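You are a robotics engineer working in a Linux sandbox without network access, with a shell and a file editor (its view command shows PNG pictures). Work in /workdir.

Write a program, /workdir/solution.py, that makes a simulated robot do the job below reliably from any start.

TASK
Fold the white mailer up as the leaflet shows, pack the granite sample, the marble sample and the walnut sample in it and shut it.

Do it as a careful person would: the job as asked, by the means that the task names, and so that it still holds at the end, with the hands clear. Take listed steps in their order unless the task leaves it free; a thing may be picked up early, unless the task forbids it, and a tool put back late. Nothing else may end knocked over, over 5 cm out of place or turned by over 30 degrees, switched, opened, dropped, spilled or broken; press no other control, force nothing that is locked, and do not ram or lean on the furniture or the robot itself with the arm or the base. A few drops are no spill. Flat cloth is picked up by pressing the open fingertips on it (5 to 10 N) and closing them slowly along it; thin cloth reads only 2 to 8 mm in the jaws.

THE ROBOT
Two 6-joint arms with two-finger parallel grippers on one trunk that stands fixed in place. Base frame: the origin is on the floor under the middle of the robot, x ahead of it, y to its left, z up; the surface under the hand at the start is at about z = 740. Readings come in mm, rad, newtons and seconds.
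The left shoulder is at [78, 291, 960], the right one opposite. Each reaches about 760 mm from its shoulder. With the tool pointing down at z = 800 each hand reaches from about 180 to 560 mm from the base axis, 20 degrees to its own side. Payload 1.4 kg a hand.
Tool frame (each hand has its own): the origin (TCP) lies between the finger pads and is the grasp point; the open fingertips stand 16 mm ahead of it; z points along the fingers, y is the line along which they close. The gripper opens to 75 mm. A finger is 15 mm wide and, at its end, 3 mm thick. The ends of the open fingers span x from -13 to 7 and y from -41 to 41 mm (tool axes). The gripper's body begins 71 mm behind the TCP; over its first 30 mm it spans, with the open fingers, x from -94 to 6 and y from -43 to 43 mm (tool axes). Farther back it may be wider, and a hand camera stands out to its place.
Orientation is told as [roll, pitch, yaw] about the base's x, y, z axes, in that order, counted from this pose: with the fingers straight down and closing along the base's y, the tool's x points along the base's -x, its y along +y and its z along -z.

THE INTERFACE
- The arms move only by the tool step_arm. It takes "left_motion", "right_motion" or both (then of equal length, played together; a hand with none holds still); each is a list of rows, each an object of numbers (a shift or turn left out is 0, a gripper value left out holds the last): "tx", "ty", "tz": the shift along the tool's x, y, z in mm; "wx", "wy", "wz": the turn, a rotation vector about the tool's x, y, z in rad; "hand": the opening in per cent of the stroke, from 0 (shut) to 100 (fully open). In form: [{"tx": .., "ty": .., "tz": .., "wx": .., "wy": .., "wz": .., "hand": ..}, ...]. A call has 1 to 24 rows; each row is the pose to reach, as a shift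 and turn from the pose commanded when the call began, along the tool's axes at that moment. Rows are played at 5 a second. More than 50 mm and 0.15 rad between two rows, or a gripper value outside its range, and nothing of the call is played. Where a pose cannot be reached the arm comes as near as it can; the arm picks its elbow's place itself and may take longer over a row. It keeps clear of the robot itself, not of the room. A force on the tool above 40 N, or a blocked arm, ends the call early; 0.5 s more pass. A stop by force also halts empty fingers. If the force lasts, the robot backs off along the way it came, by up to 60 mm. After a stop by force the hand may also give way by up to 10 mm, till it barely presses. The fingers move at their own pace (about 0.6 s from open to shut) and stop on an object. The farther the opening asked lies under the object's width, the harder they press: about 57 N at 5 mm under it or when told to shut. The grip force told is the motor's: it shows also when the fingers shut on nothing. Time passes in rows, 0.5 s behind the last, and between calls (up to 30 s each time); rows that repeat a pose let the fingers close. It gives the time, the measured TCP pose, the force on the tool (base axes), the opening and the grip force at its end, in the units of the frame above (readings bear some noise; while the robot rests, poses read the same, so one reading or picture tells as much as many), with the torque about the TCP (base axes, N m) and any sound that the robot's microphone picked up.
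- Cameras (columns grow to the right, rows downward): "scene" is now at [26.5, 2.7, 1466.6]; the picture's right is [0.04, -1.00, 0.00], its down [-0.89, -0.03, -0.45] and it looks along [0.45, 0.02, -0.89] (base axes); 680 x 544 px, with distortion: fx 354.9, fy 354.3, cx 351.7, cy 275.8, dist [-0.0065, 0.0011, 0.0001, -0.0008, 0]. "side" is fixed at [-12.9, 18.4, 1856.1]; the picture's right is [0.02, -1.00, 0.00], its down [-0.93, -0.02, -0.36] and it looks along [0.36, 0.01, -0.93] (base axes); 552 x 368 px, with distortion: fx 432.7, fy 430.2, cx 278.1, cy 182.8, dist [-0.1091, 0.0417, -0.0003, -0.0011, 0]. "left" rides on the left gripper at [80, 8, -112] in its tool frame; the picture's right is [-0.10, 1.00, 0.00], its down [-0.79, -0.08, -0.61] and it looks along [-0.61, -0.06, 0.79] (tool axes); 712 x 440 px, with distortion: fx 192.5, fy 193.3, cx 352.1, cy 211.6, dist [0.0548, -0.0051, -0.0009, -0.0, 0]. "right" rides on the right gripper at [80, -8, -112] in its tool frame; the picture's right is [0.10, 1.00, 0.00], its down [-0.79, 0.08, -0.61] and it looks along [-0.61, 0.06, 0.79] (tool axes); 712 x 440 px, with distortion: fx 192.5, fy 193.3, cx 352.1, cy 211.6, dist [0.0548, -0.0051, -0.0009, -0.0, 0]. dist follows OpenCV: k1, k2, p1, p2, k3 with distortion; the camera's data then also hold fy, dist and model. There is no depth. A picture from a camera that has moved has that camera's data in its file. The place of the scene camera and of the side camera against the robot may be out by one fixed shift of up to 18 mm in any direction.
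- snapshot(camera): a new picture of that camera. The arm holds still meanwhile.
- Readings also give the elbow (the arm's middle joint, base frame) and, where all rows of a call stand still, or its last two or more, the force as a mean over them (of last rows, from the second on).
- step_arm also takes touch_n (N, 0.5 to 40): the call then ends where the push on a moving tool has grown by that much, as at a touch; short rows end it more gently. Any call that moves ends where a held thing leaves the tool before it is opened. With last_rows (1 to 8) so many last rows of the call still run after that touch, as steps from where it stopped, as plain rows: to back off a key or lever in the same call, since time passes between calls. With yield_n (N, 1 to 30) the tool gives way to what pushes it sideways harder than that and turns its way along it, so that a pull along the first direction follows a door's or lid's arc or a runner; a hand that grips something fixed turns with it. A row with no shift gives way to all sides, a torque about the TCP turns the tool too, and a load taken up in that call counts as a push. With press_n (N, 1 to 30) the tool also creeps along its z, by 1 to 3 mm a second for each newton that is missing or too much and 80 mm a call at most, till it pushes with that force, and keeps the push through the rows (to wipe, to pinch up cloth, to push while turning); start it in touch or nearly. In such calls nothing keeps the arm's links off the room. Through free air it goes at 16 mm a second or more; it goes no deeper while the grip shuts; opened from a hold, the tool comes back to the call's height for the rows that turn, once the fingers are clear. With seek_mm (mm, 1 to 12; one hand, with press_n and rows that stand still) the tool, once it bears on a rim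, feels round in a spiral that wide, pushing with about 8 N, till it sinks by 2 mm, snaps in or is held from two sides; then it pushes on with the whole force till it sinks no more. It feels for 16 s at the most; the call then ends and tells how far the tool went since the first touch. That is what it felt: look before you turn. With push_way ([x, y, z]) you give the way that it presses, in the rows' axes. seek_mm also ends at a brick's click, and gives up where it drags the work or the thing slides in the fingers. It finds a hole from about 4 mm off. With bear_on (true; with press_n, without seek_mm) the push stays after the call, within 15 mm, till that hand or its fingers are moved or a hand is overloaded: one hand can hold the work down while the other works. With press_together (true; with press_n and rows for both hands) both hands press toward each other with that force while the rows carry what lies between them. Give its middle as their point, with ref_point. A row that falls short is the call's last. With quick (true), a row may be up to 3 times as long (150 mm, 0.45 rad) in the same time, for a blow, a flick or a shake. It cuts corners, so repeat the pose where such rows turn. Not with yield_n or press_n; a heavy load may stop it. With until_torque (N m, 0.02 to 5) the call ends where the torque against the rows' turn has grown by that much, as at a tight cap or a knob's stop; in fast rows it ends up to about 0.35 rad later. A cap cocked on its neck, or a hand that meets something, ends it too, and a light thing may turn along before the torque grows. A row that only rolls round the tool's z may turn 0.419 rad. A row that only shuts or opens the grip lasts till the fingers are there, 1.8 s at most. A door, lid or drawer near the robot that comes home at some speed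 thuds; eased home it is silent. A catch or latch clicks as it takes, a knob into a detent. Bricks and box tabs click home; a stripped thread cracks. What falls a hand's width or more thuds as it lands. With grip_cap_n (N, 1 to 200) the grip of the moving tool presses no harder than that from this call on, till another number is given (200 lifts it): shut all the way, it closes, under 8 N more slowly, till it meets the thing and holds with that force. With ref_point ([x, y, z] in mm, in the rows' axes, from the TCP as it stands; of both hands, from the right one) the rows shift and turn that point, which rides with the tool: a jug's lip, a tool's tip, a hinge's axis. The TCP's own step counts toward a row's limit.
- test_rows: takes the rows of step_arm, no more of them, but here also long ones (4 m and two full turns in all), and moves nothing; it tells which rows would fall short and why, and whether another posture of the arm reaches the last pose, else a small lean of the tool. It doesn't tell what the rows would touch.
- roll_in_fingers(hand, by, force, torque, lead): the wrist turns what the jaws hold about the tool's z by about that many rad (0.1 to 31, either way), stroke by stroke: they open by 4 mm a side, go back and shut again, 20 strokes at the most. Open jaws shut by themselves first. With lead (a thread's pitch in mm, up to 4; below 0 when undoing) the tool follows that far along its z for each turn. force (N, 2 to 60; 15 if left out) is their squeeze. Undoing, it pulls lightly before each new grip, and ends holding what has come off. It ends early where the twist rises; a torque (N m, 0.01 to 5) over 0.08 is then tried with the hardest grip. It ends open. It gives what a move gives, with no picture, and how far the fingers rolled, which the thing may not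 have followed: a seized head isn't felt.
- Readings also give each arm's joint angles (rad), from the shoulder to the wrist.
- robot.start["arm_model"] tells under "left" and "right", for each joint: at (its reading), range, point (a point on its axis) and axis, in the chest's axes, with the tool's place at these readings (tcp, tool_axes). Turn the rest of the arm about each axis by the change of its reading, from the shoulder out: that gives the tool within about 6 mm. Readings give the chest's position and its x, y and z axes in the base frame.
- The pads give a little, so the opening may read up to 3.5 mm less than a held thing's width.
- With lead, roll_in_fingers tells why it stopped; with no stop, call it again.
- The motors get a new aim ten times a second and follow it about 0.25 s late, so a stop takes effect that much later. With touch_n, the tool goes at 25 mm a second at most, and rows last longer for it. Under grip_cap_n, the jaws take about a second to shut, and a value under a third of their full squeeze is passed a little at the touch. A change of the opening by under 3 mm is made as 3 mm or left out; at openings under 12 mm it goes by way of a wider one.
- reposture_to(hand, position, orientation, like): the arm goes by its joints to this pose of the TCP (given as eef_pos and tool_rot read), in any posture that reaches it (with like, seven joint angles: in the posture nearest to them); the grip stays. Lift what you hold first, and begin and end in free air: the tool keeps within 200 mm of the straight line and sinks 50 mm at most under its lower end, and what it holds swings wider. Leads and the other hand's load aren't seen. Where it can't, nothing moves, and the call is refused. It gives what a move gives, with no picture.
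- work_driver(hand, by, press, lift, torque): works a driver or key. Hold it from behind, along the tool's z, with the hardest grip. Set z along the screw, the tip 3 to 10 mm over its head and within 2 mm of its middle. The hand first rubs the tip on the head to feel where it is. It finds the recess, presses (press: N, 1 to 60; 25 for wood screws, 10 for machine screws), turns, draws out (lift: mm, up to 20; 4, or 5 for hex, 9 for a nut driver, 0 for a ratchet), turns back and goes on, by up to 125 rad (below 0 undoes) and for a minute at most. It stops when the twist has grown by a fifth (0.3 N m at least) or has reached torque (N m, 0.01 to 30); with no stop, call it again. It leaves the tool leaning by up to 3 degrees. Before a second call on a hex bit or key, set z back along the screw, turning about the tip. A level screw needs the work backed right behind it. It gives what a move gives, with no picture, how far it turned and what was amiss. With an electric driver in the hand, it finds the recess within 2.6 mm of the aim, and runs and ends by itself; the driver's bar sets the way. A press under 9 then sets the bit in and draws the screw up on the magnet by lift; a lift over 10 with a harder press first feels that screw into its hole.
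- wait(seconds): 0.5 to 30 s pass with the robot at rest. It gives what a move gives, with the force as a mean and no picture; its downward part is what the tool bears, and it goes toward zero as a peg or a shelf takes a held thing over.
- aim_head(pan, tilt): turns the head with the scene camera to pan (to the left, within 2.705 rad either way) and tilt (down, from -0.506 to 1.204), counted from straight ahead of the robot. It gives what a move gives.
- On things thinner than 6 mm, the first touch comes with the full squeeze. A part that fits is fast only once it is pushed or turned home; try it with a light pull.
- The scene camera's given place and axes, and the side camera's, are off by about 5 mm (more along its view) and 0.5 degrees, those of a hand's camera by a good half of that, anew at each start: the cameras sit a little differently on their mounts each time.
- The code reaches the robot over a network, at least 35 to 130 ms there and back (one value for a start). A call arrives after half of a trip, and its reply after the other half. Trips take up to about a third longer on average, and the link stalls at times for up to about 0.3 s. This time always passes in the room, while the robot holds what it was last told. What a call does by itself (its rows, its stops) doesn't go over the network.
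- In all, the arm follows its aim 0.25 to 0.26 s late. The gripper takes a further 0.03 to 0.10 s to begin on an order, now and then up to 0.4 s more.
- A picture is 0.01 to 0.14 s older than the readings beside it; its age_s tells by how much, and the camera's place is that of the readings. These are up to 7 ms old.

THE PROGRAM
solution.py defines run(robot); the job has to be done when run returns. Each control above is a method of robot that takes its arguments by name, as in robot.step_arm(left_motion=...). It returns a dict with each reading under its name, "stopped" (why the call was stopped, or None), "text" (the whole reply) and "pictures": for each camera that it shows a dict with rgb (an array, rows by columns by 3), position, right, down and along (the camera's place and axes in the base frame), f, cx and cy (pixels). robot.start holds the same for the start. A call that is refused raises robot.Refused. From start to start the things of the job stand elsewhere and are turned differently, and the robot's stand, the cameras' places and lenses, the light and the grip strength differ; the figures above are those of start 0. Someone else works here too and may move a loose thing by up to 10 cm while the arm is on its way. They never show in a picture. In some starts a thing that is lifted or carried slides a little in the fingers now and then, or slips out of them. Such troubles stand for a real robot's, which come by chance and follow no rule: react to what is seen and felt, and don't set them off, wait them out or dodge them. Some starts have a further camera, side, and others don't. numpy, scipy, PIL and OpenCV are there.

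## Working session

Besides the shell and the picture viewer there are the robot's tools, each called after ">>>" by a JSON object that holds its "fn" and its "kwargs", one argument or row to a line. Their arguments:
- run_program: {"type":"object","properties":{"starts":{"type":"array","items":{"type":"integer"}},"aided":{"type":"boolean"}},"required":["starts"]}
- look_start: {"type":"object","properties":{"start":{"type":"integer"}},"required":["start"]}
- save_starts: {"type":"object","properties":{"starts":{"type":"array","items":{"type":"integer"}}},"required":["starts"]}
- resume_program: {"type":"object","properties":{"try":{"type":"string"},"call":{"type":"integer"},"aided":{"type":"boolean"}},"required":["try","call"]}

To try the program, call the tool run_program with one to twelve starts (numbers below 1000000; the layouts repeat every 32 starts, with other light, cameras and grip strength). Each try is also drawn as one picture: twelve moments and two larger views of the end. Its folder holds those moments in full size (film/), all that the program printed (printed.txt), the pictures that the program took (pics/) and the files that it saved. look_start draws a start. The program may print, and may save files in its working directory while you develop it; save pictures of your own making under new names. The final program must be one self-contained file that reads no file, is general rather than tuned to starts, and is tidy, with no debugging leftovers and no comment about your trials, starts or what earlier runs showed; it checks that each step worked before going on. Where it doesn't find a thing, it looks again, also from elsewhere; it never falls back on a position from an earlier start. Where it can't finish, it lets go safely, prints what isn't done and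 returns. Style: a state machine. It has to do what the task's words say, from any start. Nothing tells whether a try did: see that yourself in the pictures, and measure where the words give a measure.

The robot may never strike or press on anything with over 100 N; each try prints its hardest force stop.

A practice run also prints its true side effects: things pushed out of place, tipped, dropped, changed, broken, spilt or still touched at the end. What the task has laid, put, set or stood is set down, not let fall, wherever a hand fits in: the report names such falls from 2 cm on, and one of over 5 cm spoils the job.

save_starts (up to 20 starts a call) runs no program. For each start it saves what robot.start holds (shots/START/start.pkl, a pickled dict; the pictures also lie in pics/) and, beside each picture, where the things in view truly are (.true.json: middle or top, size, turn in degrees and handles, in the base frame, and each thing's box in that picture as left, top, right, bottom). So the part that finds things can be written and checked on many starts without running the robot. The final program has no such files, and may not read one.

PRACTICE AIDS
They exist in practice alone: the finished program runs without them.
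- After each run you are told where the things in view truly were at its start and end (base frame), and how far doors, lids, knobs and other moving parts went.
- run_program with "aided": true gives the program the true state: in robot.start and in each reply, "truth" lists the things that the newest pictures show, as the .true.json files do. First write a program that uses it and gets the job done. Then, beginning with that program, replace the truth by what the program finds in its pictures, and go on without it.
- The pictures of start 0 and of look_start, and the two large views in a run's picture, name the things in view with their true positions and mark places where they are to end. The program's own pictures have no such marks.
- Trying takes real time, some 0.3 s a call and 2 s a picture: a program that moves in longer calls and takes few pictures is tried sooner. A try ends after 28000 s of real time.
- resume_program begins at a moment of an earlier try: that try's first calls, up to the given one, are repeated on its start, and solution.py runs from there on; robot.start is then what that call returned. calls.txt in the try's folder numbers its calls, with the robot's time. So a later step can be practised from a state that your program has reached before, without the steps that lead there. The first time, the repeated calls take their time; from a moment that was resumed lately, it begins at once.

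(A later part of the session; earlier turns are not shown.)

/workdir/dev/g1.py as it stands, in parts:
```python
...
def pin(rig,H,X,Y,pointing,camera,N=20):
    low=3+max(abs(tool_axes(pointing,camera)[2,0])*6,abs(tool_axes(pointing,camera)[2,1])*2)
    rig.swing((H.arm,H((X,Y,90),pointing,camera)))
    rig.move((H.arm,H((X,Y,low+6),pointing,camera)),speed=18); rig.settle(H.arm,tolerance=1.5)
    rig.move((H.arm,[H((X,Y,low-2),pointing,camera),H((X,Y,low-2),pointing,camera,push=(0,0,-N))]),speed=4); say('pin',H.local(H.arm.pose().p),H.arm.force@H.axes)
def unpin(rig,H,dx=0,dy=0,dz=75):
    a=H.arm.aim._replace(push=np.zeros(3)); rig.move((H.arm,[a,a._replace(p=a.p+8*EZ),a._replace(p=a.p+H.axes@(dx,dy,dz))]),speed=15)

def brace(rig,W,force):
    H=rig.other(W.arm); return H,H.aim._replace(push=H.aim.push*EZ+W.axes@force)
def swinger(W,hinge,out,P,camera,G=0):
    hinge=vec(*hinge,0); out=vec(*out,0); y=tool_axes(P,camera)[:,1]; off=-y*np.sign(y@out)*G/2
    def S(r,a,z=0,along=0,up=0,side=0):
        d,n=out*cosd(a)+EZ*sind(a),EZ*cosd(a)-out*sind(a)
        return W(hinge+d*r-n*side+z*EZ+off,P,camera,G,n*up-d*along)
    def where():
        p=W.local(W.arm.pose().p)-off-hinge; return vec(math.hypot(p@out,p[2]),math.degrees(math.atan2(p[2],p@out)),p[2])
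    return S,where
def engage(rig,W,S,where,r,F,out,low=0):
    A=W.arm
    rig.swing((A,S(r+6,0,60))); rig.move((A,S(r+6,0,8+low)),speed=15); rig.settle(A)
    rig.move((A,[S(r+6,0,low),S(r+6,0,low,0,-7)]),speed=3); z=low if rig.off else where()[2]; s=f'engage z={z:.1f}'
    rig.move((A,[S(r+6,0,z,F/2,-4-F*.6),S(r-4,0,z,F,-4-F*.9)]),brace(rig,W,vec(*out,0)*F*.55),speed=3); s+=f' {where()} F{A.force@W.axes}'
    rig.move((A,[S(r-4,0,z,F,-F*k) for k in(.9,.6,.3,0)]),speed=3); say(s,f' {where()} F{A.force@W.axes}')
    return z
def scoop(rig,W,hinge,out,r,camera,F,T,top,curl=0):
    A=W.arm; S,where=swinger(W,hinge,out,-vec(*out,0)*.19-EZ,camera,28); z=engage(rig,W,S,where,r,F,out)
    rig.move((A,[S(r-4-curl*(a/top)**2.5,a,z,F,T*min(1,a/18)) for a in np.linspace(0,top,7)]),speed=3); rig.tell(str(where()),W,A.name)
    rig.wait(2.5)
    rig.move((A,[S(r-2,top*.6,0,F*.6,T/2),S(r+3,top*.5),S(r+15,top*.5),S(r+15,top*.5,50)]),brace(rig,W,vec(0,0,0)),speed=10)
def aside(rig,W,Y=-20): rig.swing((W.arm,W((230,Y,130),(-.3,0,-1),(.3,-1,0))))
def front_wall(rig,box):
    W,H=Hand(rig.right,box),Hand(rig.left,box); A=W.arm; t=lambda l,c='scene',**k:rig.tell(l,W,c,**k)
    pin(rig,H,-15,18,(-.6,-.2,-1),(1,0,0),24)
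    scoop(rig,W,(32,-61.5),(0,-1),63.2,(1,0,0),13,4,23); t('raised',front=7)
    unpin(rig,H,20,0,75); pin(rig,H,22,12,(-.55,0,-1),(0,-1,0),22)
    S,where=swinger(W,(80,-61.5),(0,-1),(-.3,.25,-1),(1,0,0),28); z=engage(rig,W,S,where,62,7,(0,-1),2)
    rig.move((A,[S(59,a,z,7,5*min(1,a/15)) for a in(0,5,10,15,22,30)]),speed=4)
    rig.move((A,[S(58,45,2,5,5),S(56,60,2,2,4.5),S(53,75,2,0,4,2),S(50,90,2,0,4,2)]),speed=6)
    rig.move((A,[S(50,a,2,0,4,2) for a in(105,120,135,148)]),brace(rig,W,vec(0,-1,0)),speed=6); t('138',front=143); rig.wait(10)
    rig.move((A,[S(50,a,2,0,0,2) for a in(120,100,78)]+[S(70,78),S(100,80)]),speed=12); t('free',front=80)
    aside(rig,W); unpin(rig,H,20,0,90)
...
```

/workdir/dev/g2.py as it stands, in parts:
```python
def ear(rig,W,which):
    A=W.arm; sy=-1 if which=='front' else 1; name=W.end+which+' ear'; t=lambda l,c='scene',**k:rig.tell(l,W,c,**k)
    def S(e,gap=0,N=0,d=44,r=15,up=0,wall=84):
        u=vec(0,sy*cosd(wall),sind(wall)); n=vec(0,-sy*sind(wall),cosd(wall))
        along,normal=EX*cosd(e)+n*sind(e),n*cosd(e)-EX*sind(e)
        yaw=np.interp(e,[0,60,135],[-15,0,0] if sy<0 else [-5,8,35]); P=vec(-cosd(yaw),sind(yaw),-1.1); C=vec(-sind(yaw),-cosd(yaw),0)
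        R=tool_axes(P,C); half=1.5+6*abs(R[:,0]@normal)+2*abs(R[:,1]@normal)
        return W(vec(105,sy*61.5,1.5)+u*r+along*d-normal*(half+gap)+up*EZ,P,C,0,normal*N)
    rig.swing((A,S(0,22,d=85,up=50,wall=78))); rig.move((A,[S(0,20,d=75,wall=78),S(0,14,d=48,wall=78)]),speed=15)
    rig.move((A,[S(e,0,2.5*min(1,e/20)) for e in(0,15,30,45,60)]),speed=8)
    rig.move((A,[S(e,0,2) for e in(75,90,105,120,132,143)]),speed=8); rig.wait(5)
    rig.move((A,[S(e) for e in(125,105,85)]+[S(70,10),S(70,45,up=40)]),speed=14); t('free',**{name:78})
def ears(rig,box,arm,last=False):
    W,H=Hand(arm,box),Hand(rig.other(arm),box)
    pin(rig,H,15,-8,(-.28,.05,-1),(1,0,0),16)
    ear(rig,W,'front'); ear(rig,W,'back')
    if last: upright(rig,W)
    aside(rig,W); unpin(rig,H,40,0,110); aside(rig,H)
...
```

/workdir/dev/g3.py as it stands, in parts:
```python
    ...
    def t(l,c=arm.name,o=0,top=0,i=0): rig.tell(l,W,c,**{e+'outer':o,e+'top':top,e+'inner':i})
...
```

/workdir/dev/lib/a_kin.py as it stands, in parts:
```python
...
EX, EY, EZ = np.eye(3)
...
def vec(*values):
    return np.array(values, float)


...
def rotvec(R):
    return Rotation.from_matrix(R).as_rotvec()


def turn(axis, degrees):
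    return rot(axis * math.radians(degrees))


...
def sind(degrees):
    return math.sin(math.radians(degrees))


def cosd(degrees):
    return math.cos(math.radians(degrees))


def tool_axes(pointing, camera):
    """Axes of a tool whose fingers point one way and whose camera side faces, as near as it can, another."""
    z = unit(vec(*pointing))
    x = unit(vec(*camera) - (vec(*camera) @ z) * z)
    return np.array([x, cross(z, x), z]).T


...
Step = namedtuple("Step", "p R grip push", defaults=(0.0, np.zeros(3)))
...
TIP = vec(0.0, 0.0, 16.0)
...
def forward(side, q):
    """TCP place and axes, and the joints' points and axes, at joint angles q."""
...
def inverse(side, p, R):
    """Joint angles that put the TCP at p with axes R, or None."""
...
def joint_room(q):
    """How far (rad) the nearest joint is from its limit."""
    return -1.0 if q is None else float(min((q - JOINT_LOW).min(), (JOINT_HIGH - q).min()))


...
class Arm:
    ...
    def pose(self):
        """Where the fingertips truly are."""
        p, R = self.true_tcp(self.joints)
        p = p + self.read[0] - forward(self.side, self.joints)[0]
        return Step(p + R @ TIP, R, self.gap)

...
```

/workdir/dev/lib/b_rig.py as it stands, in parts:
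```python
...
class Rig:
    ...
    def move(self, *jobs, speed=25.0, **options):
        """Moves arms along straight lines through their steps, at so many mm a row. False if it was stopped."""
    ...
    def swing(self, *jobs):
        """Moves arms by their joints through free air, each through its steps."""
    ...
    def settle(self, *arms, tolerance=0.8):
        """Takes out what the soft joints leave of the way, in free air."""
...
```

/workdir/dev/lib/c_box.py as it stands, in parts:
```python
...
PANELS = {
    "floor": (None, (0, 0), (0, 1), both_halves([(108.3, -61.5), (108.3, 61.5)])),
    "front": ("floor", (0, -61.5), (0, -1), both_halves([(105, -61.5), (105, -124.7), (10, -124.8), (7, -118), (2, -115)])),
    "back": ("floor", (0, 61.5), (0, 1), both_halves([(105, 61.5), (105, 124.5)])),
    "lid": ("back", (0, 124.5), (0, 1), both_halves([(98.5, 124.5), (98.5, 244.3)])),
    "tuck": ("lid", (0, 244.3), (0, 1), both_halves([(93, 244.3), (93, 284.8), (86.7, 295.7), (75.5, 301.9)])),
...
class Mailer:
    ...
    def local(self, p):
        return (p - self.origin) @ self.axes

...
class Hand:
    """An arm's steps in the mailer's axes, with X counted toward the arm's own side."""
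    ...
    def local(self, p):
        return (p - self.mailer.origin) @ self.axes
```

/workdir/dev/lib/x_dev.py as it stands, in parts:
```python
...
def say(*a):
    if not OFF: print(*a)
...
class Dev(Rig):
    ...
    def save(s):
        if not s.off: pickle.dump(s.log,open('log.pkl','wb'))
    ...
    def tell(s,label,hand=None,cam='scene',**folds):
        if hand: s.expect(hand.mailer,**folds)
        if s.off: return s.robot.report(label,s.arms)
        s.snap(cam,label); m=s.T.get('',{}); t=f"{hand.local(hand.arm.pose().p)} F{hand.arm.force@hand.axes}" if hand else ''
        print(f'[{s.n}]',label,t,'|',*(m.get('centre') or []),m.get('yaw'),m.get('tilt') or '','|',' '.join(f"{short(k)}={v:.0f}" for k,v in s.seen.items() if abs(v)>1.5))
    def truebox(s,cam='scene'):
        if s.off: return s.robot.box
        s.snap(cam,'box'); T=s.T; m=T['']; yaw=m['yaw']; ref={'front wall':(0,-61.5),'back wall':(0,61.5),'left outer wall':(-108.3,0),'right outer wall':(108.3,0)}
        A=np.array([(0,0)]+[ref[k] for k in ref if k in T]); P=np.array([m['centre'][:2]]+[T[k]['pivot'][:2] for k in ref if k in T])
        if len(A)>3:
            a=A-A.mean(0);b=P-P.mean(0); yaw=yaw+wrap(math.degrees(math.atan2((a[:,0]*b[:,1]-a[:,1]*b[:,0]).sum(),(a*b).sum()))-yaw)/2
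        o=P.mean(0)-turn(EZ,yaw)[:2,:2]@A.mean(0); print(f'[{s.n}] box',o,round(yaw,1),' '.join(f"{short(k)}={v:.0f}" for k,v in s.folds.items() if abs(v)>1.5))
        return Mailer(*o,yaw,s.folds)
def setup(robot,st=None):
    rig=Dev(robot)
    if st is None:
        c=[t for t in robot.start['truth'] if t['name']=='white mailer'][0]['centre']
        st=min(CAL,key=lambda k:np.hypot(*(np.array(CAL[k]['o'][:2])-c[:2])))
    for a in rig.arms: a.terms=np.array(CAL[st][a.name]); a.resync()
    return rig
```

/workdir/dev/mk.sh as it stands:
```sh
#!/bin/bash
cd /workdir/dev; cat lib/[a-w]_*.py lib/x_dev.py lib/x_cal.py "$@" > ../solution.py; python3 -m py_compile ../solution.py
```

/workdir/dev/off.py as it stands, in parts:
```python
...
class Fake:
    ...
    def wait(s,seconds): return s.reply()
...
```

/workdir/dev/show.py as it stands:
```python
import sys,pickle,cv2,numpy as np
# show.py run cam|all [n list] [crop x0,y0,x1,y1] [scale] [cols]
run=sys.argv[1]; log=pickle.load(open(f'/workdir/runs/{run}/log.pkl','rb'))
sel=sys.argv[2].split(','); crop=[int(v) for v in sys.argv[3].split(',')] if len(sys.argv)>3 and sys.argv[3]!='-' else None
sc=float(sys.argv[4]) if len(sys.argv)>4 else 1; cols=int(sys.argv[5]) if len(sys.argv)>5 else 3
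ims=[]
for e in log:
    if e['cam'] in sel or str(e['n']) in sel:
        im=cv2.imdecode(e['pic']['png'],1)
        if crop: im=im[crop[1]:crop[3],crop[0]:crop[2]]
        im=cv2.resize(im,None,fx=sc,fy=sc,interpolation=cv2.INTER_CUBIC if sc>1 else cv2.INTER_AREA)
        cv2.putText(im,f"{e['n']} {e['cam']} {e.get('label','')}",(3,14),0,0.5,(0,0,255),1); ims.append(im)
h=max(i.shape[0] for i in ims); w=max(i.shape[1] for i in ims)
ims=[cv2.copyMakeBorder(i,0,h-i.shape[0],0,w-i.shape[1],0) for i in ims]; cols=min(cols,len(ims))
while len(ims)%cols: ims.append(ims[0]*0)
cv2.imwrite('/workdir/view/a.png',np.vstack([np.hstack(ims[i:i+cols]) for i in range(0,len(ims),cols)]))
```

```bash
cd /workdir/dev
python3 - <<'E'
s=open('g1.py').read()
i=s.index('def front_wall')
s=s[:i]+'''def flatten(rig,W,S,where,goal):
    N,a=7,goal-3
    for _ in range(6):
        rig.move((W.arm,S(a,N)),speed=6); now=where()[1]; say('flatten',a,N,where())
        if now>goal-1.2 or rig.off: break
        N=min(N+.6*(goal-now),20); a=min(a+.55*(goal-now),goal+10)
    rig.wait(7)
def front_wall(rig,box):
    W,H=Hand(rig.right,box),Hand(rig.left,box); A=W.arm; t=lambda l,c='scene',**k:rig.tell(l,W,c,**k)
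    pin(rig,H,-15,18,(-.6,-.2,-1),(1,0,0),24)
    scoop(rig,W,(32,-61.5),(0,-1),63.2,(1,0,0),13,4,23); t('raised',front=7)
    unpin(rig,H,20,0,75); pin(rig,H,22,18,(-.55,0,-1),(0,-1,0),22)
    S,where=swinger(W,(80,-61.5),(0,-1),(-.3,.25,-1),(1,0,0),28); z=engage(rig,W,S,where,62,7,(0,-1),2)
    rig.move((A,[S(59,a,z,7,5*min(1,a/15)) for a in(0,5,10,15,22,30)]),speed=4)
    rig.move((A,[S(58,45,2,5,5),S(56,60,2,2,4.5),S(53,75,2,0,4,2),S(50,90,2,0,4,2)]),speed=6)
    rig.move((A,[S(50,a,2,0,4,2) for a in(105,120,135,145)]),brace(rig,W,vec(0,-1,0)),speed=6)
    flatten(rig,W,lambda a,N:S(50,a,2,0,N,2),where,154); t('peak',front=154)
    rig.move((A,[S(50,a,2,0,0,2) for a in(145,120,100,84)]+[S(70,84),S(100,84)]),speed=12); t('free',front=90)
    aside(rig,W); unpin(rig,H,20,0,90)
def back_wall(rig,box):
    W,H=Hand(rig.right,box),Hand(rig.left,box); A=W.arm; t=lambda l,c='scene',**k:rig.tell(l,W,c,**k)
    pin(rig,H,45,185,(-.3,.3,-1),(1,-.7,0),20)
    scoop(rig,W,(97,195),(1,0),55,(0,-1,0),8,3,40); t('raised',right_wing=14)
    def spat(X,z,push=(0,0,0),G=40,p=26): return W(vec(X,198,z)+vec(-sind(p),0,cosd(p))*G/2,(-cosd(p),.05,-sind(p)),(0,-1,0),G,push)
    rig.swing((A,spat(175,50))); rig.move((A,spat(165,9)),speed=12); rig.settle(A)
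    rig.move((A,[spat(162,3,(0,0,-1.5)),spat(140,3,(-1,0,-1.5))]),speed=5)
    rig.move((A,[spat(97+43*cosd(a),3+43*sind(a),(-2.5*sind(a),0,2.5*cosd(a))) for a in(10,25,40,55,62)]),speed=6); t('bent',right_wing=60); rig.wait(3)
    def hold(d,s,G,a=0,N=0):
        Q=turn(EX,a); c=vec(0,61.5,1.5); out=vec(cosd(s),0,sind(s)); tw=a*.36
        P=-out*cosd(tw)-EY*sind(tw)+.05*EY
        return W(Q@(vec(97,198,1.5)+out*d-c)+c,Q@P,Q@(out*sind(tw)-EY*cosd(tw)),G,Q@EZ*N)
    rig.move((A,[hold(44,50,34),hold(44,32,24)]),speed=8); t('rest',right_wing=30)
    rig.move((A,[hold(24,32,16)]),speed=6); rig.move((A,[hold(24,32,0)]*3),grip_cap_n=6); t('pinch %.1f'%A.gap,right_wing=32)
    unpin(rig,H,0,0,90); pin(rig,H,10,-12,(-.5,.05,-1),(1,0,0),20)
    rig.move((A,[hold(24,32-a/6,0,a,min(3,a/5)) for a in(7,15,30)]),speed=6)
    rig.move((A,[hold(24,32-a/6,0,a,2) for a in(45,60,75,88)]),speed=9); t('90 %.1f'%A.gap,back=85,lid=7,right_wing=17)
    rig.wait(2); rig.move((A,[hold(24,17,0,a) for a in(75,60,50)]+[hold(24,17,30,50)]*2+[hold(85,17,30,50)]),speed=14,grip_cap_n=200); t('rest',back=48,lid=1,right_wing=17)
    def arc(X,r,a,N=2.5,side=3,P=(-1,.15,-.62)): return W((X,61.5+r*cosd(a)+side*sind(a),1.5+r*sind(a)-side*cosd(a)),P,(0,-1,0),0,(0,-N*sind(a),N*cosd(a)))
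    unpin(rig,H,60,0,90); pin(rig,H,166,-25,(-.7,0,-1),(0,-1,0),24)
    rig.swing((A,arc(190,160,26,0,8))); rig.move((A,arc(80,160,26,0,8)))
    rig.move((A,[arc(80,162,a,1.6*min(1,(a-40)/50),8) for a in(42,60,75,90,105,120)]),speed=10)
    P=(-.6,0,-1)
    rig.move((A,[arc(78,130,130,1.8,8,(-.8,.05,-.8)),arc(75,85,132,2.8,7,P),arc(72,50,135,4,7,P),arc(72,50,145,4,6,P)]),speed=8); t('slid',back=135,lid=3)
    def where(): p=W.local(A.pose().p)-(0,61.5,1.5); return vec(math.hypot(p[1],p[2]),math.degrees(math.atan2(p[2],p[1])+math.asin(6/math.hypot(p[1],p[2]))),p[2])
    flatten(rig,W,lambda a,N:arc(72,50,a,N,6,P),where,154); t('peak',back=154,lid=-3)
    rig.move((A,[arc(72,50,a,0,7,P) for a in(145,132)]+[arc(75,85,130,0,8,P),arc(78,130,128,0,8,(-.8,.05,-.8))]+[arc(80,162,a,0,8) for a in(120,100,85,75)]+[arc(200,150,75,0,8)]),speed=14); t('free',back=90,lid=1)
    aside(rig,W); unpin(rig,H,40,0,100)
'''
open('g1.py','w').write(s)
E
cat > f9.py <<'E'
def run(robot):
    rig=setup(robot,0)
    try:
        front_wall(rig,rig.truebox()); back_wall(rig,rig.truebox()); aside(rig,Hand(rig.left,rig.truebox())); rig.truebox()
    finally: rig.save()
E
./mk.sh g1.py g2.py g3.py f9.py; python3 off.py 382 -1.5 -90
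```

```text
[38.3 76.9 37.3] [[0.5, -0.2, -0.8], [-0.0, 0.2, -1.0]] hands=16
raised [[0.5, -0.2, -0.8], [-0.0, 0.2, -1.0]]
peak [[0.5, 0.0, -0.9], [-0.3, 0.2, -0.9]]
free [[0.5, 0.0, -0.9], [-0.3, 0.2, -0.9]]
[38.8 71.  36.7] [[0.3, 0.3, -0.9], [-0.3, 0.2, -0.9]]
raised [[0.3, 0.3, -0.9], [-0.3, 0.2, -0.9]]
bent [[0.3, 0.3, -0.9], [-0.9, 0.1, -0.4]] r table=8
rest [[0.3, 0.3, -0.9], [-0.9, 0.1, -0.5]]
pinch 0.0 [[0.3, 0.3, -0.9], [-0.9, 0.1, -0.4]] r table=15 r.finger~rw
90 0.0 [[0.4, 0.0, -0.9], [-0.8, 0.2, -0.5]] r table=15 r.finger~rw
rest [[0.4, 0.0, -0.9], [-0.9, 0.0, -0.4]]
slid [[0.6, -0.0, -0.8], [-0.5, 0.0, -0.9]]
peak [[0.6, -0.0, -0.8], [-0.5, 0.0, -0.9]]
free [[0.6, -0.0, -0.8], [-0.8, 0.1, -0.5]]
rows 625
```

>>> {"fn": "resume_program", "kwargs": {
  "try": "019_start0",
  "call": 9,
  "aided": true
}}

```text
start 0: the program ran to its end; ended at 225 s after 106 calls; force stops 0; side effects: none; picture: runs/041_start0/film.png
truly, at the start (base frame, mm): white mailer middle [340.0, -38.0, 741.0], turned -83.0 degrees; granite sample middle [283.0, 331.0, 749.0], turned -8.0 degrees; white mailer inside top [344.0, -37.0, 743.0], turned -83.0 degrees; marble sample middle [475.0, 270.0, 749.0], turned -80.0 degrees; walnut sample middle [514.0, -388.0, 749.0], turned 160.0 degrees; white mailer right front ear middle [266.0, -180.0, 741.0], turned to -0.0 degrees (shut 90.0, open 0.0); white mailer right outer wall middle [358.0, -176.0, 741.0], turned to 0.0 degrees (shut 90.0, open 0.0); white mailer right wall top middle [362.0, -211.0, 741.0], turned to 0.0 degrees (shut 90.0, open 0.0); white mailer front wall middle [248.0, -49.0, 741.0], turned to 0.0 degrees (shut 90.0, open 0.0); white mailer left inner wall middle [313.0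, 170.0, 741.0], turned to 0.0 degrees (shut 90.0, open 0.0); white mailer right inner wall middle [366.0, -245.0, 741.0], turned to 0.0 degrees (shut 90.0, open 0.0); white mailer left wall top middle [318.0, 136.0, 741.0], turned to 0.0 degrees (shut 90.0, open 0.0); white mailer left outer wall middle [322.0, 101.0, 741.0], turned to 0.0 degrees (shut 90.0, open 0.0); white mailer right back ear middle [448.0, -157.0, 741.0], turned to 0.0 degrees (shut 90.0, open 0.0); white mailer left front ear middle [232.0, 82.0, 741.0], turned to -0.0 degrees (shut 90.0, open 0.0); white mailer back wall middle [432.0, -26.0, 741.0], turned to -0.0 degrees (shut 90.0, open 0.0)
truly, at the end (base frame, mm): white mailer middle [376.0, -12.0, 741.0], turned -86.0 degrees; granite sample middle [283.0, 331.0, 749.0], turned -8.0 degrees; white mailer inside top [380.0, -11.0, 743.0], turned -86.0 degrees; marble sample middle [475.0, 270.0, 749.0], turned -80.0 degrees; walnut sample middle [514.0, -388.0, 749.0], turned 160.0 degrees; white mailer right lid wing middle [431.0, -125.0, 865.0], turned to 28.7 degrees (shut 90.0, open 0.0); white mailer left lid wing middle [424.0, 113.0, 865.0], turned to 0.1 degrees (shut 90.0, open 0.0); white mailer right inner wall middle [391.0, -220.0, 742.0], turned to -0.0 degrees (shut 90.0, open 0.0); white mailer left inner wall middle [360.0, 197.0, 742.0], turned to 0.5 degrees (shut 90.0, open 0.0); white mailer right wall top middle [389.0, -186.0, 742.0], turned to 0.0 degrees (shut 90.0, open 0.0); white mailer left wall top middle [363.0, 163.0, 742.0], turned to -0.0 degrees (shut 90.0, open 0.0); white mailer right front ear middle [305.0, -144.0, 771.0], turned to -38.8 degrees (shut 90.0, open 0.0); white mailer right outer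 wall middle [386.0, -151.0, 742.0], turned to 0.0 degrees (shut 90.0, open 0.0); white mailer left front ear middle [286.0, 108.0, 771.0], turned to -38.6 degrees (shut 90.0, open 0.0); white mailer left outer wall middle [365.0, 128.0, 742.0], turned to 0.0 degrees (shut 90.0, open 0.0); white mailer right back ear middle [457.0, -136.0, 772.0], turned to -23.4 degrees (shut 90.0, open 0.0)
truly, parts that move: white mailer right front ear turns from 90 (shut) to 0 (open) degrees: -0 at the start, -70 to -0 on the way, -38.8 at the end; white mailer right outer wall turns from 90 (shut) to 0 (open) degrees: 0 at the start, 0 to 0 on the way, 0 at the end; white mailer right wall top turns from 90 (shut) to 0 (open) degrees: 0 at the start, 0 to 0.1 on the way, 0 at the end; white mailer front wall turns from 90 (shut) to 0 (open) degrees: 0 at the start, 0 to 158.4 on the way, 86.8 at the end; white mailer left inner wall turns from 90 (shut) to 0 (open) degrees: 0 at the start, 0 to 0.5 on the way, 0.5 at the end; white mailer right inner wall turns from 90 (shut) to 0 (open) degrees: 0 at the start, -0.1 to 0 on the way, -0 at the end; white mailer left wall top turns from 90 (shut) to 0 (open) degrees: 0 at the start, -0.3 to 0.7 on the way, -0 at the end; white mailer left outer wall turns from 90 (shut) to 0 (open) degrees: 0 at the start, 0 to 2.4 on the way, 0 at the end
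[1] box [382.4  -1.5] -89.8 
pin [-9.8 14.5 -0.6] [ 0.2  1.6 27.6]
engage z=0.0 [60.3  0.   0. ] F[  0.8 -12.9  12.5]  [57.3  1.4  1.4] F[-5.7 -9.3  0.1]
[14] [58.  23.2 22.9] [  32.6 -101.1   25.5] F[  0.6 -12.6  -2.8] | 382.0 -1.0 741.0 -90.0  | front=20
[17] raised [  32.8 -125.1   67.2] F[-0.7  0.7 -1.6] | 383.0 -2.0 741.0 -90.0  | front=7
pin [26.7 15.  -1.6] [-0.   0.7 24.8]
engage z=1.4 [65.2  0.8  0.9] F[ -0.4 -11.3  23.9]  [64.5  1.8  2. ] F[-0.1 -8.5 19. ]
flatten 151 7 [ 50.6 144.7  29.3]
flatten 156.14150703580884 12.608916766336922 [ 50.4 149.8  25.3]
flatten 158.43836834810094 15.114583652473744 [ 50.4 155.9  20.6]
[36] peak [80.5 -1.2 23.5] F[-1.4 -4.2 11.1] | 383.0 -2.0 741.0 -89.0  | rfe=-70 front=158 lfe=-70
[38] free [ 79.1 -59.  100.3] F[ 0.9 -1.7 -2.8] | 383.0 -2.0 741.0 -89.0  | front=94 rfe=-39 lfe=-39
[41] box [383.4  -2. ] -89.1 rfe=-39 lfe=-39 front=94
pin [ 48.1 180.1  -1.2] [-0.4  0.9 22.8]
engage z=-0.2 [55.6 -1.3 -1.3] F[10.3  3.2 15.3]  [49.9  1.7  1.5] F[ 8.4 -4.6  3.5]
[54] [53.4 35.1 30.7] [127.  205.3  33.3] F[10.1 -6.8  1.5] | 383.0 -2.0 742.0 -89.0  | rw=19
[57] raised [148.3 195.4  75.1] F[-1.9  9.5 -1.3] | 383.0 -2.0 742.0 -89.0  | rw=12
[65] bent [107.1 197.5  59.4] F[ 3.2 10.7 -4.5] | 383.0 -2.0 742.0 -89.0  | rw=68
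[68] rest [134.2 198.5  27.1] F[-0.8 -2.8  1.1] | 383.0 -2.0 742.0 -89.0  | rw=37
[71] pinch 6.8 [118.6 199.6  14.7] F[0.2 0.6 0.5] | 383.0 -2.0 742.0 -89.0  | rw=33
pin [ 14.6 -15.1   0.8] [ 2.2 -2.1 26.6]
[79] 90 2.8 [127.3  60.8 131.4] F[ 4.8  6.6 -2.2] | 376.0 -10.0 741.0 -86.0  | rw=26 front=94 back=82 lfe=-39 lid=6
[82] rest [177.2 130.8 123.4] F[ -4.5 -10.7   0.9] | 376.0 -10.0 741.0 -86.0  | front=94 rw=33 back=38 lfe=-39 rfe=-39
pin [169.6 -26.2   0.1] [ 0.9  0.2 27.3]
[93] slid [76.2 16.5 40.4] F[ 6.3  5.2 12.8] | 376.0 -11.0 741.0 -86.0  | rbe=-6 lbe=-6 rw=37 back=140 lfe=-39 lid=2
flatten 151 7 [ 59.5 149.2  35.5]
flatten 153.63909759025051 9.879015553000567 [ 59.9 152.7  32.7]
flatten 154.37613034320194 10.683051283493011 [ 59.9 154.5  31.1]
[98] peak [77.5  7.9 28. ] F[ 1.9  2.8 12. ] | 376.0 -11.0 741.0 -86.0  | rbe=-49 rw=29 lbe=-49 back=154 lfe=-39 lid=-5
[101] free [203.5 108.5 143.7] F[-3.  -9.1  1.1] | 376.0 -11.0 742.0 -86.0  | lfe=-39 lbe=-23 rw=29 rbe=-23 front=87
[104] box [376. -12.] -86.0 rfe=-39 lfe=-39 lbe=-23 rbe=-23 front=87 back=154 lid=-5 rw=29
[106] box [376. -12.] -86.0 rfe=-39 lfe=-39 lbe=-23 rbe=-23 front=87 back=154 lid=-5 rw=29
```

```bash
cd /workdir/dev; tail -3 ../runs/041_start0/calls.txt | cut -c1-150; python3 - <<'E'
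s=open('g2.py').read()
s=s.replace("up=0,wall=84)","up=0,wall=88)")
s=s.replace("yaw=np.interp(e,[0,60,135],[-15,0,0] if sy<0 else [-5,8,35])","yaw=np.interp(e,[-50,0,60,150],[25,-5,0,0] if sy<0 else [-25,-5,8,38])")
s=s.replace("rig.swing((A,S(0,22,d=85,up=50,wall=78))); rig.move((A,[S(0,20,d=75,wall=78),S(0,14,d=48,wall=78)]),speed=15)","rig.swing((A,S(-48,16,d=80,up=65))); rig.move((A,[S(-48,16,d=72),S(-48,10,d=48)]),speed=15)")
s=s.replace("2.5*min(1,e/20)) for e in(0,15,30,45,60)]","2.5*np.clip((e+30)/30,0,1)) for e in(-35,-20,0,15,30,45,60)]")
s=s.replace("(75,90,105,120,132,143)]),speed=8); rig.wait(5)","(75,90,105,120,132,143,154)]),speed=8); t('peak',**{name:152}); rig.wait(5)")
s=s.replace("(125,105,85)]+[S(70,10),S(70,45,up=40)]","(140,125,105,88)]+[S(75,10),S(70,45,up=40)]").replace("{name:78}","{name:90}")
open('g2.py','w').write(s)
s=open('g1.py').read()
s=s.replace("""; rig.move((A,[hold(24,32,0)]*3),grip_cap_n=6); t('pinch %.1f'%A.gap,right_wing=32)
    unpin(rig,H,0,0,90); pin(rig,H,10,-12,(-.5,.05,-1),(1,0,0),20)""","""
    unpin(rig,H,0,0,90); pin(rig,H,10,-12,(-.5,.05,-1),(1,0,0),20)
    rig.move((A,[hold(24,32,0)]*3),grip_cap_n=6); t('pinch %.1f'%A.gap,right_wing=32)""")
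open('g1.py','w').write(s)
E
cat > f9.py <<'E'
def run(robot):
    rig=setup(robot,0)
    try:
        box=rig.truebox(); box.folds.update(front=88,back=90,lid=1); box.folds['right wing']=29; box.folds.update({n:-39 if 'front' in n else -23 for n in PANELS if 'ear' in n})
        ears(rig,box,rig.right); f=box.folds; box=rig.truebox(); box.folds=f; ears(rig,box,rig.left); rig.truebox(); rig.truebox('left'); rig.truebox('right')
    finally: rig.save()
E
./mk.sh g1.py g2.py g3.py f9.py; python3 off.py 376 -12 -86
```

```text
113 223.0 s snapshot
114 224.8 s step_arm
115 224.9 s snapshot
peak [[0.3, 0.0, -1.0], [-0.7, 0.0, -0.7]] r handx=-16 r.body~lid r.body~rw r.motor~rw
free [[0.3, 0.0, -1.0], [-0.7, 0.0, -0.7]]
peak [[0.3, 0.0, -1.0], [-0.5, 0.4, -0.7]] r.finger~back r.finger~rfe r.finger~rbe r.finger~rw r.body~rw r.motor~rw
free [[0.3, 0.0, -1.0], [-0.7, 0.1, -0.7]]
peak [[0.7, -0.0, -0.7], [-0.3, 0.0, -1.0]] l handx=-44 l.body~lid l.body~lw
free [[0.7, -0.0, -0.7], [-0.3, 0.0, -1.0]]
peak [[0.5, 0.4, -0.7], [-0.3, 0.0, -1.0]] l.finger~back l.finger~lfe l.finger~lbe l.finger~lw l.body~lw
free [[0.7, 0.1, -0.7], [-0.3, 0.0, -1.0]]
rows 390
```

```bash
cd /workdir/dev; sed -i 's/\[25,-5,0,0\] if sy<0/[15,-5,5,28] if sy<0/' g2.py; ./mk.sh g1.py g2.py g3.py f9.py; python3 off.py 376 -12 -86
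```

```text
peak [[0.3, 0.0, -1.0], [-0.6, 0.3, -0.7]] r handx=-1 r.finger~front r.finger~rfe r.body~rw
free [[0.3, 0.0, -1.0], [-0.7, 0.1, -0.7]]
peak [[0.3, 0.0, -1.0], [-0.5, 0.4, -0.7]] r.finger~back r.finger~rfe r.finger~rbe r.finger~rw r.body~rw r.motor~rw
free [[0.3, 0.0, -1.0], [-0.7, 0.1, -0.7]]
peak [[0.6, 0.3, -0.7], [-0.3, 0.0, -1.0]] l handx=-32 l.finger~front l.finger~lfe
free [[0.7, 0.1, -0.7], [-0.3, 0.0, -1.0]]
peak [[0.5, 0.4, -0.7], [-0.3, 0.0, -1.0]] l.finger~back l.finger~lfe l.finger~lbe l.finger~lw l.body~lw
free [[0.7, 0.1, -0.7], [-0.3, 0.0, -1.0]]
rows 394
```

>>> {"fn": "resume_program", "kwargs": {
  "try": "041_start0",
  "call": 115,
  "aided": true
}}

```text
start 0: the program ran to its end; ended at 324 s after 52 calls; force stops 0; side effects: sample box left front ear is still touched; picture: runs/042_start0/film.png
truly, at the start (base frame, mm): white mailer middle [340.0, -38.0, 741.0], turned -83.0 degrees; granite sample middle [283.0, 331.0, 749.0], turned -8.0 degrees; white mailer inside top [344.0, -37.0, 743.0], turned -83.0 degrees; marble sample middle [475.0, 270.0, 749.0], turned -80.0 degrees; walnut sample middle [514.0, -388.0, 749.0], turned 160.0 degrees; white mailer right front ear middle [266.0, -180.0, 741.0], turned to -0.0 degrees (shut 90.0, open 0.0); white mailer right outer wall middle [358.0, -176.0, 741.0], turned to 0.0 degrees (shut 90.0, open 0.0); white mailer right wall top middle [362.0, -211.0, 741.0], turned to 0.0 degrees (shut 90.0, open 0.0); white mailer front wall middle [248.0, -49.0, 741.0], turned to 0.0 degrees (shut 90.0, open 0.0); white mailer left inner wall middle [313.0, 170.0, 741.0], turned to 0.0 degrees (shut 90.0, open 0.0); white mailer right inner wall middle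 [366.0, -245.0, 741.0], turned to 0.0 degrees (shut 90.0, open 0.0); white mailer left wall top middle [318.0, 136.0, 741.0], turned to 0.0 degrees (shut 90.0, open 0.0); white mailer left outer wall middle [322.0, 101.0, 741.0], turned to 0.0 degrees (shut 90.0, open 0.0); white mailer right back ear middle [448.0, -157.0, 741.0], turned to 0.0 degrees (shut 90.0, open 0.0); white mailer left front ear middle [232.0, 82.0, 741.0], turned to -0.0 degrees (shut 90.0, open 0.0); white mailer back wall middle [432.0, -26.0, 741.0], turned to -0.0 degrees (shut 90.0, open 0.0)
truly, at the end (base frame, mm): white mailer middle [412.0, 16.0, 742.0], turned -55.0 degrees; granite sample middle [283.0, 331.0, 749.0], turned -8.0 degrees; white mailer inside top [416.0, 18.0, 743.0], turned -55.0 degrees; marble sample middle [475.0, 270.0, 749.0], turned -80.0 degrees; walnut sample middle [514.0, -388.0, 749.0], turned 160.0 degrees; white mailer left front ear middle [273.0, 73.0, 770.0], turned to -38.9 degrees (shut 90.0, open 0.0); white mailer left outer wall middle [332.0, 131.0, 742.0], turned to 0.0 degrees (shut 90.0, open 0.0); white mailer left wall top middle [312.0, 159.0, 742.0], turned to -0.0 degrees (shut 90.0, open 0.0); white mailer left inner wall middle [293.0, 187.0, 742.0], turned to 0.5 degrees (shut 90.0, open 0.0); white mailer right inner wall middle [532.0, -156.0, 742.0], turned to -0.0 degrees (shut 90.0, open 0.0); white mailer right lid wing middle [545.0, -35.0, 865.0], turned to 28.8 degrees (shut 90.0, open 0.0); white mailer right wall top middle [512.0, -128.0, 742.0], turned to 0.0 degrees (shut 90.0, open 0.0); white mailer front wall middle [359.0, -21.0, 773.0], turned to 84.6 degrees (shut 90.0, open 0.0); white mailer right outer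 wall middle [492.0, -99.0, 742.0], turned to -0.0 degrees (shut 90.0, open 0.0); white mailer right front ear middle [399.0, -125.0, 769.0], turned to -83.6 degrees (shut 90.0, open 0.0); white mailer right back ear middle [551.0, -46.0, 769.0], turned to -21.9 degrees (shut 90.0, open 0.0)
truly, parts that move: white mailer right front ear turns from 90 (shut) to 0 (open) degrees: -0 at the start, -140 to -0 on the way, -83.6 at the end; white mailer right outer wall turns from 90 (shut) to 0 (open) degrees: 0 at the start, 0 to 0.1 on the way, -0 at the end; white mailer right wall top turns from 90 (shut) to 0 (open) degrees: 0 at the start, 0 to 0.1 on the way, 0 at the end; white mailer front wall turns from 90 (shut) to 0 (open) degrees: 0 at the start, 0 to 158.4 on the way, 84.6 at the end; white mailer left inner wall turns from 90 (shut) to 0 (open) degrees: 0 at the start, 0 to 0.5 on the way, 0.5 at the end; white mailer right inner wall turns from 90 (shut) to 0 (open) degrees: 0 at the start, -0.1 to 0 on the way, -0 at the end; white mailer left wall top turns from 90 (shut) to 0 (open) degrees: 0 at the start, -0.3 to 0.7 on the way, -0 at the end; white mailer left outer wall turns from 90 (shut) to 0 (open) degrees: 0 at the start, 0 to 2.4 on the way, 0 at the end
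.0 rw=29 rfe=-84 lfe=-38 rbe=-23 front=84 back=83 lbe=-22
pin [15.3 -9.6  1. ] [-1.9 -2.3 20.5]
   [31] ["left hand out of reach, approached as far as the arm can: row 4 (row 4: the arm would meet the robot's body; short by 6.0 mm and 0.052 rad)"]
   [32] ["left hand out of reach, approached as far as the arm can: row 1 (row 1: the arm would meet the robot's body; short by 14.0 mm and 0.035 rad)"]
   [33] ["left hand out of reach, approached as far as the arm can: row 6 (row 6: the arm would meet the robot's body; short by 8.0 mm and 0.017 rad)"]
   [34] ["left hand out of reach, approached as far as the arm can: row 1 (row 1: the arm would meet the robot's body; short by 7.0 mm and 0.0 rad)"]
[35] peak [ 138.4 -108.5   41.3] F[ 1.8 -1.3  3.2] | 412.0 16.0 741.0 -55.0  | lfe=-38 front=85 back=77 rfe=-84 rbe=-22
   [37] ["left hand out of reach, approached as far as the arm can: row 1 (row 1: the arm would meet the robot's body; short by 12.0 mm and 0.035 rad)"]
[38] free [ 138.4 -108.4   41.3] F[ 0.6 -1.4  1.1] | 412.0 16.0 741.0 -55.0  | lfe=-38 front=85 back=77 rfe=-84 rbe=-22
   [39] ["left hand out of reach, approached as far as the arm can: row 1 (row 1: the arm would meet the robot's body; short by 7.0 mm and 0.035 rad)"]
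   [40] ["left hand out of reach, approached as far as the arm can: row 1 (row 1: the arm would meet the robot's body; short by 13.0 mm and 0.035 rad)"]
   [41] ["left hand out of reach, approached as far as the arm can: row 1 (row 1: the arm would meet the robot's body; short by 8.0 mm and 0.017 rad)"]
   [42] ["left hand out of reach, approached as far as the arm can: row 1 (row 1: the arm would meet the robot's body; short by 7.0 mm and 0.0 rad)"]
[43] peak [ 138.1 -108.1   41.5] F[ 2.  -2.4  2.4] | 412.0 16.0 741.0 -55.0  | lfe=-39 front=85 back=77 rfe=-84 rbe=-22
   [45] ["left hand out of reach, approached as far as the arm can: row 1 (row 1: the arm would meet the robot's body; short by 13.0 mm and 0.035 rad)"]
[46] free [ 138.  -108.1   41.5] F[ 1.9 -2.5  2. ] | 412.0 16.0 741.0 -55.0  | lfe=-39 front=85 back=77 rfe=-84 rbe=-22
   [47] ["left hand out of reach, approached as far as the arm can: row 1 (row 1: the arm would meet the robot's body; short by 6.0 mm and 0.035 rad)"]
[50] box [412.1  16.1] -55.1 rw=29 rfe=-84 lfe=-39 rbe=-22 front=85 back=77 lbe=-22
[51] box [412.1  16.1] -55.1 rw=29 rfe=-84 lfe=-39 rbe=-22 front=85 back=77 lbe=-22
[52] box [412.1  16.1] -55.1 rw=29 rfe=-84 lfe=-39 rbe=-22 front=85 back=77 lbe=-22
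```

```bash
cd /workdir; head -12 runs/042_start0/printed.txt; python3 dev/show.py 042_start0 scene 200,150,520,400 1.6 3
```

```text
[1] box [376. -12.] -86.0 rw=29 rfe=-39 lfe=-39 rbe=-23
pin [ 16.9 -10.9   1.6] [-0.5  0.7 23.6]
   [6] ["right hand out of reach, approached as far as the arm can: row 3 (row 3: the arm would meet the robot's body; short by 3.0 mm and 0.0 rad)"]
   [7] ["right hand out of reach, approached as far as the arm can: row 1 (row 1: the arm would meet the robot's body; short by 6.0 mm and 0.017 rad)"]
[10] peak [ 55.4 -41.7  35.9] F[12.3 -4.5 19.7] | 416.0 10.0 741.0 -66.0  | rfe=-140 front=82 back=83 lfe=-39 lbe=-23
[13] free [166.  -36.2  57.1] F[-0.6  0.3 -2.1] | 417.0 8.0 741.0 -62.0  | front=84 rfe=-77 back=83 lfe=-39 lbe=-23
[18] peak [84.3 31.5  1.6] F[13.  -3.8  1. ] | 419.0 24.0 741.0 -54.0  | rfe=-140 front=84 back=83 lfe=-39 lbe=-23
[21] free [166.6  39.4  54.9] F[-1.1 -0.7 -1.6] | 419.0 24.0 741.0 -54.0  | front=84 rfe=-126 back=83 lfe=-39 lbe=-23
[25] box [412.1  16.1] -55.0 rw=29 rfe=-84 lfe=-38 rbe=-23 front=84 back=83 lbe=-22
pin [15.3 -9.6  1. ] [-1.9 -2.3 20.5]
   [31] ["left hand out of reach, approached as far as the arm can: row 4 (row 4: the arm would meet the robot's body; short by 6.0 mm and 0.052 rad)"]
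   [32] ["left hand out of reach, approached as far as the arm can: row 1 (row 1: the arm would meet the robot's body; short by 14.0 mm and 0.035 rad)"]
```

View /workdir/view/a.png

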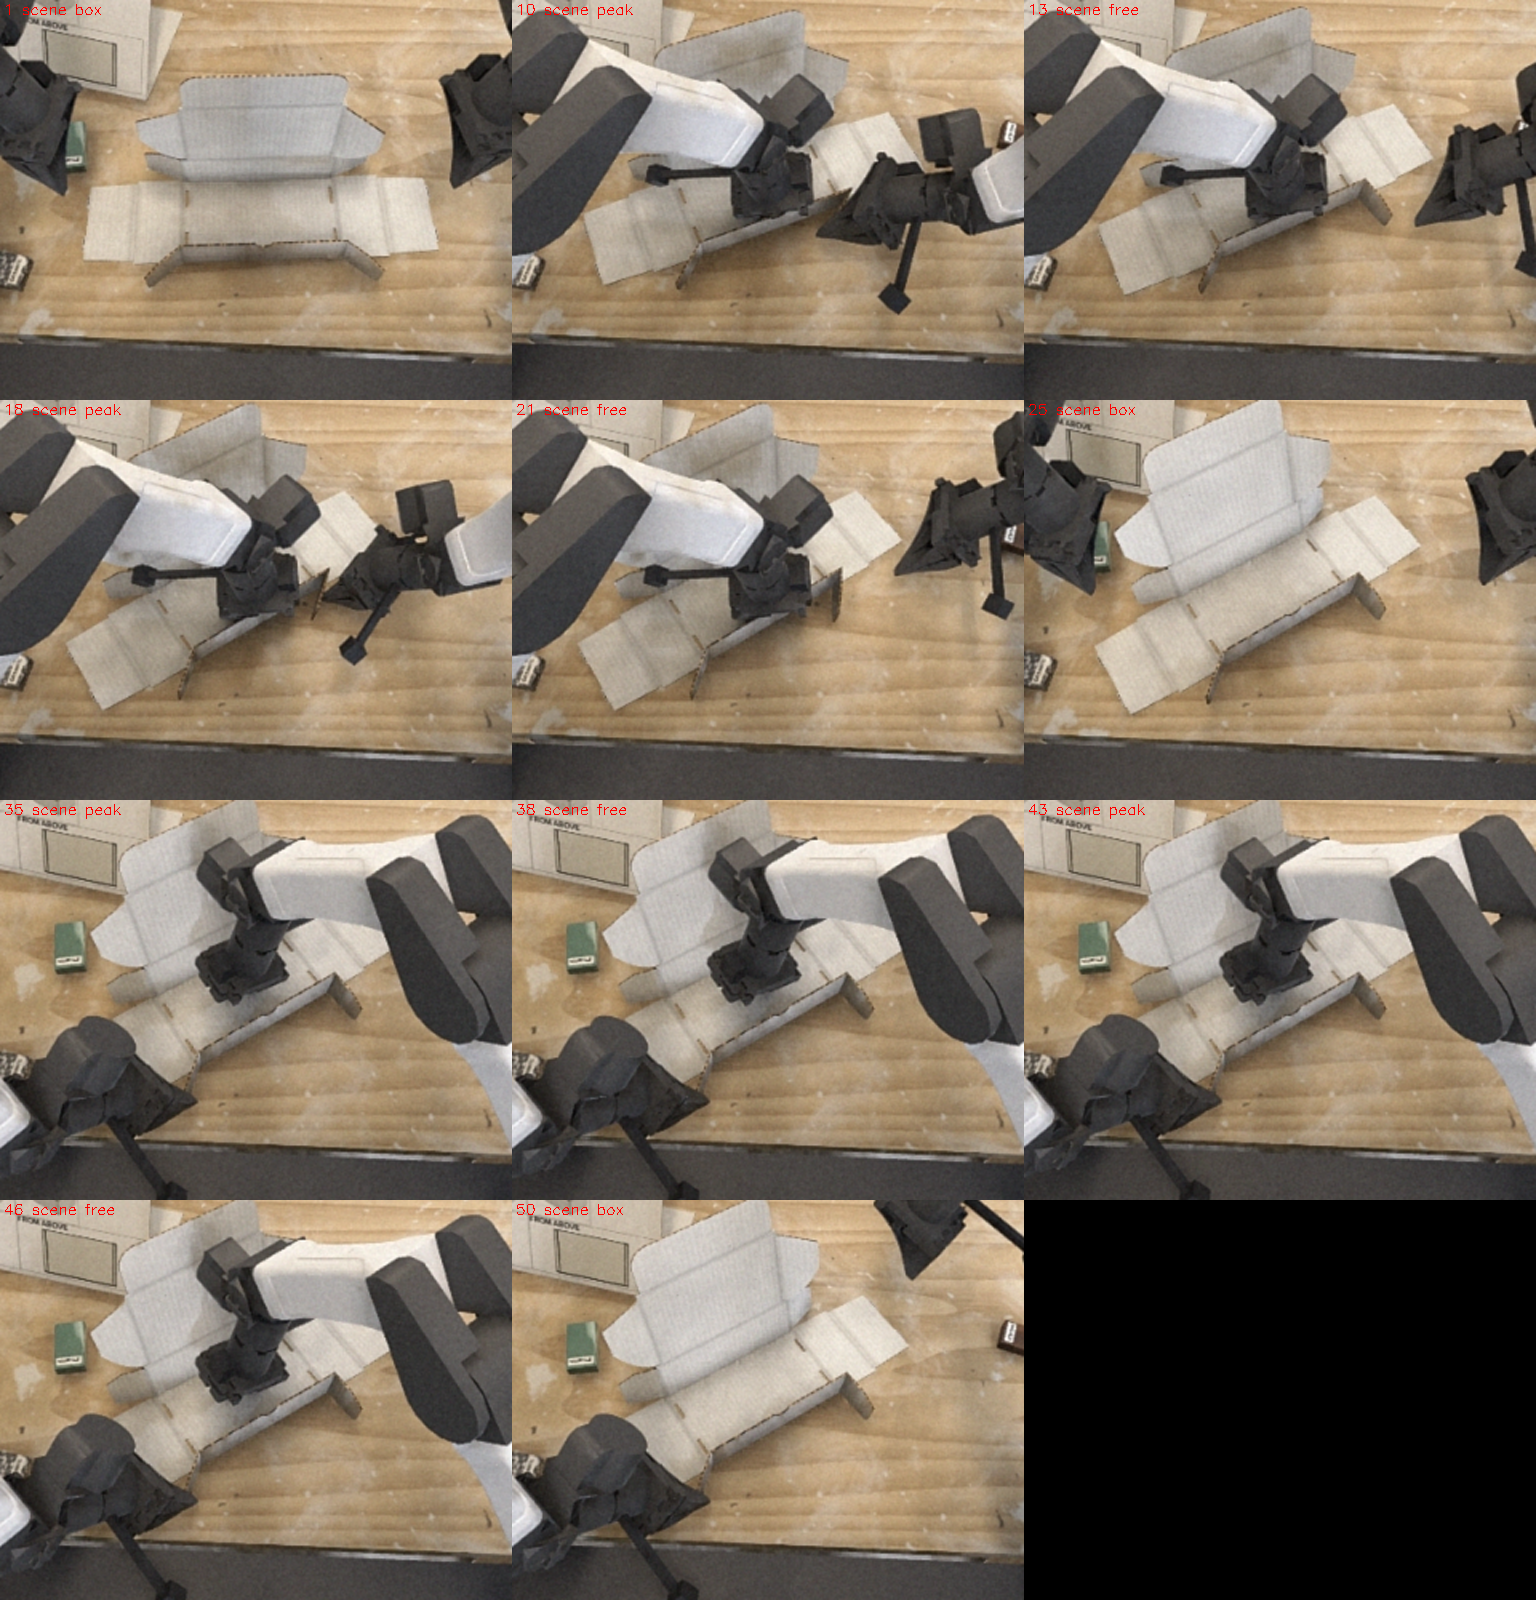

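```bash
cd /workdir/dev
cat > f10.py <<'E'
def run(robot):
    rig=setup(robot,0); A=rig.right; rg=np.random.default_rng(1); out=[]
    rig.swing((A,Step(vec(380,-220,880),tool_axes((0,0,-1),(1,-1,0)))),(rig.left,Step(vec(330,480,950),tool_axes((0,0,-1),(1,0,0)))))
    p0,R0=A.command
    while len(out)<900:
        tip=vec(rg.uniform(130,380),rg.uniform(-480,120),rg.uniform(745,880)); a=rg.uniform(0,360); l=rg.uniform(0,55)
        R=tool_axes((sind(l)*cosd(a),sind(l)*sind(a),-cosd(l)),(rg.normal(),rg.normal(),0)); p=tip-R@TIP; q=inverse(-1,p,R)
        if joint_room(q)<.1 or q[2]<.55: continue
        pts=forward(-1,q)[2]; m=min(pts[4][0]-35,(p+R@[80,0,-112])[0]-15,(p+R@[-90,0,-70])[0]-20)
        if not 40<m<190: continue
        row=dict(zip(("tx","ty","tz","wx","wy","wz"),map(float,(*R0.T@(p-p0),*rotvec(R0.T@R)))))
        try: t=robot.test_rows(right_motion=[row])['text']
        except robot.Refused as e: t='REF '+str(e)
        out.append((p,R,q,t))
        if len(out)<5: print(t[:400])
    pickle.dump(out,open('keep.pkl','wb'))
E
./mk.sh g1.py f10.py
```

```text
(no output)
```

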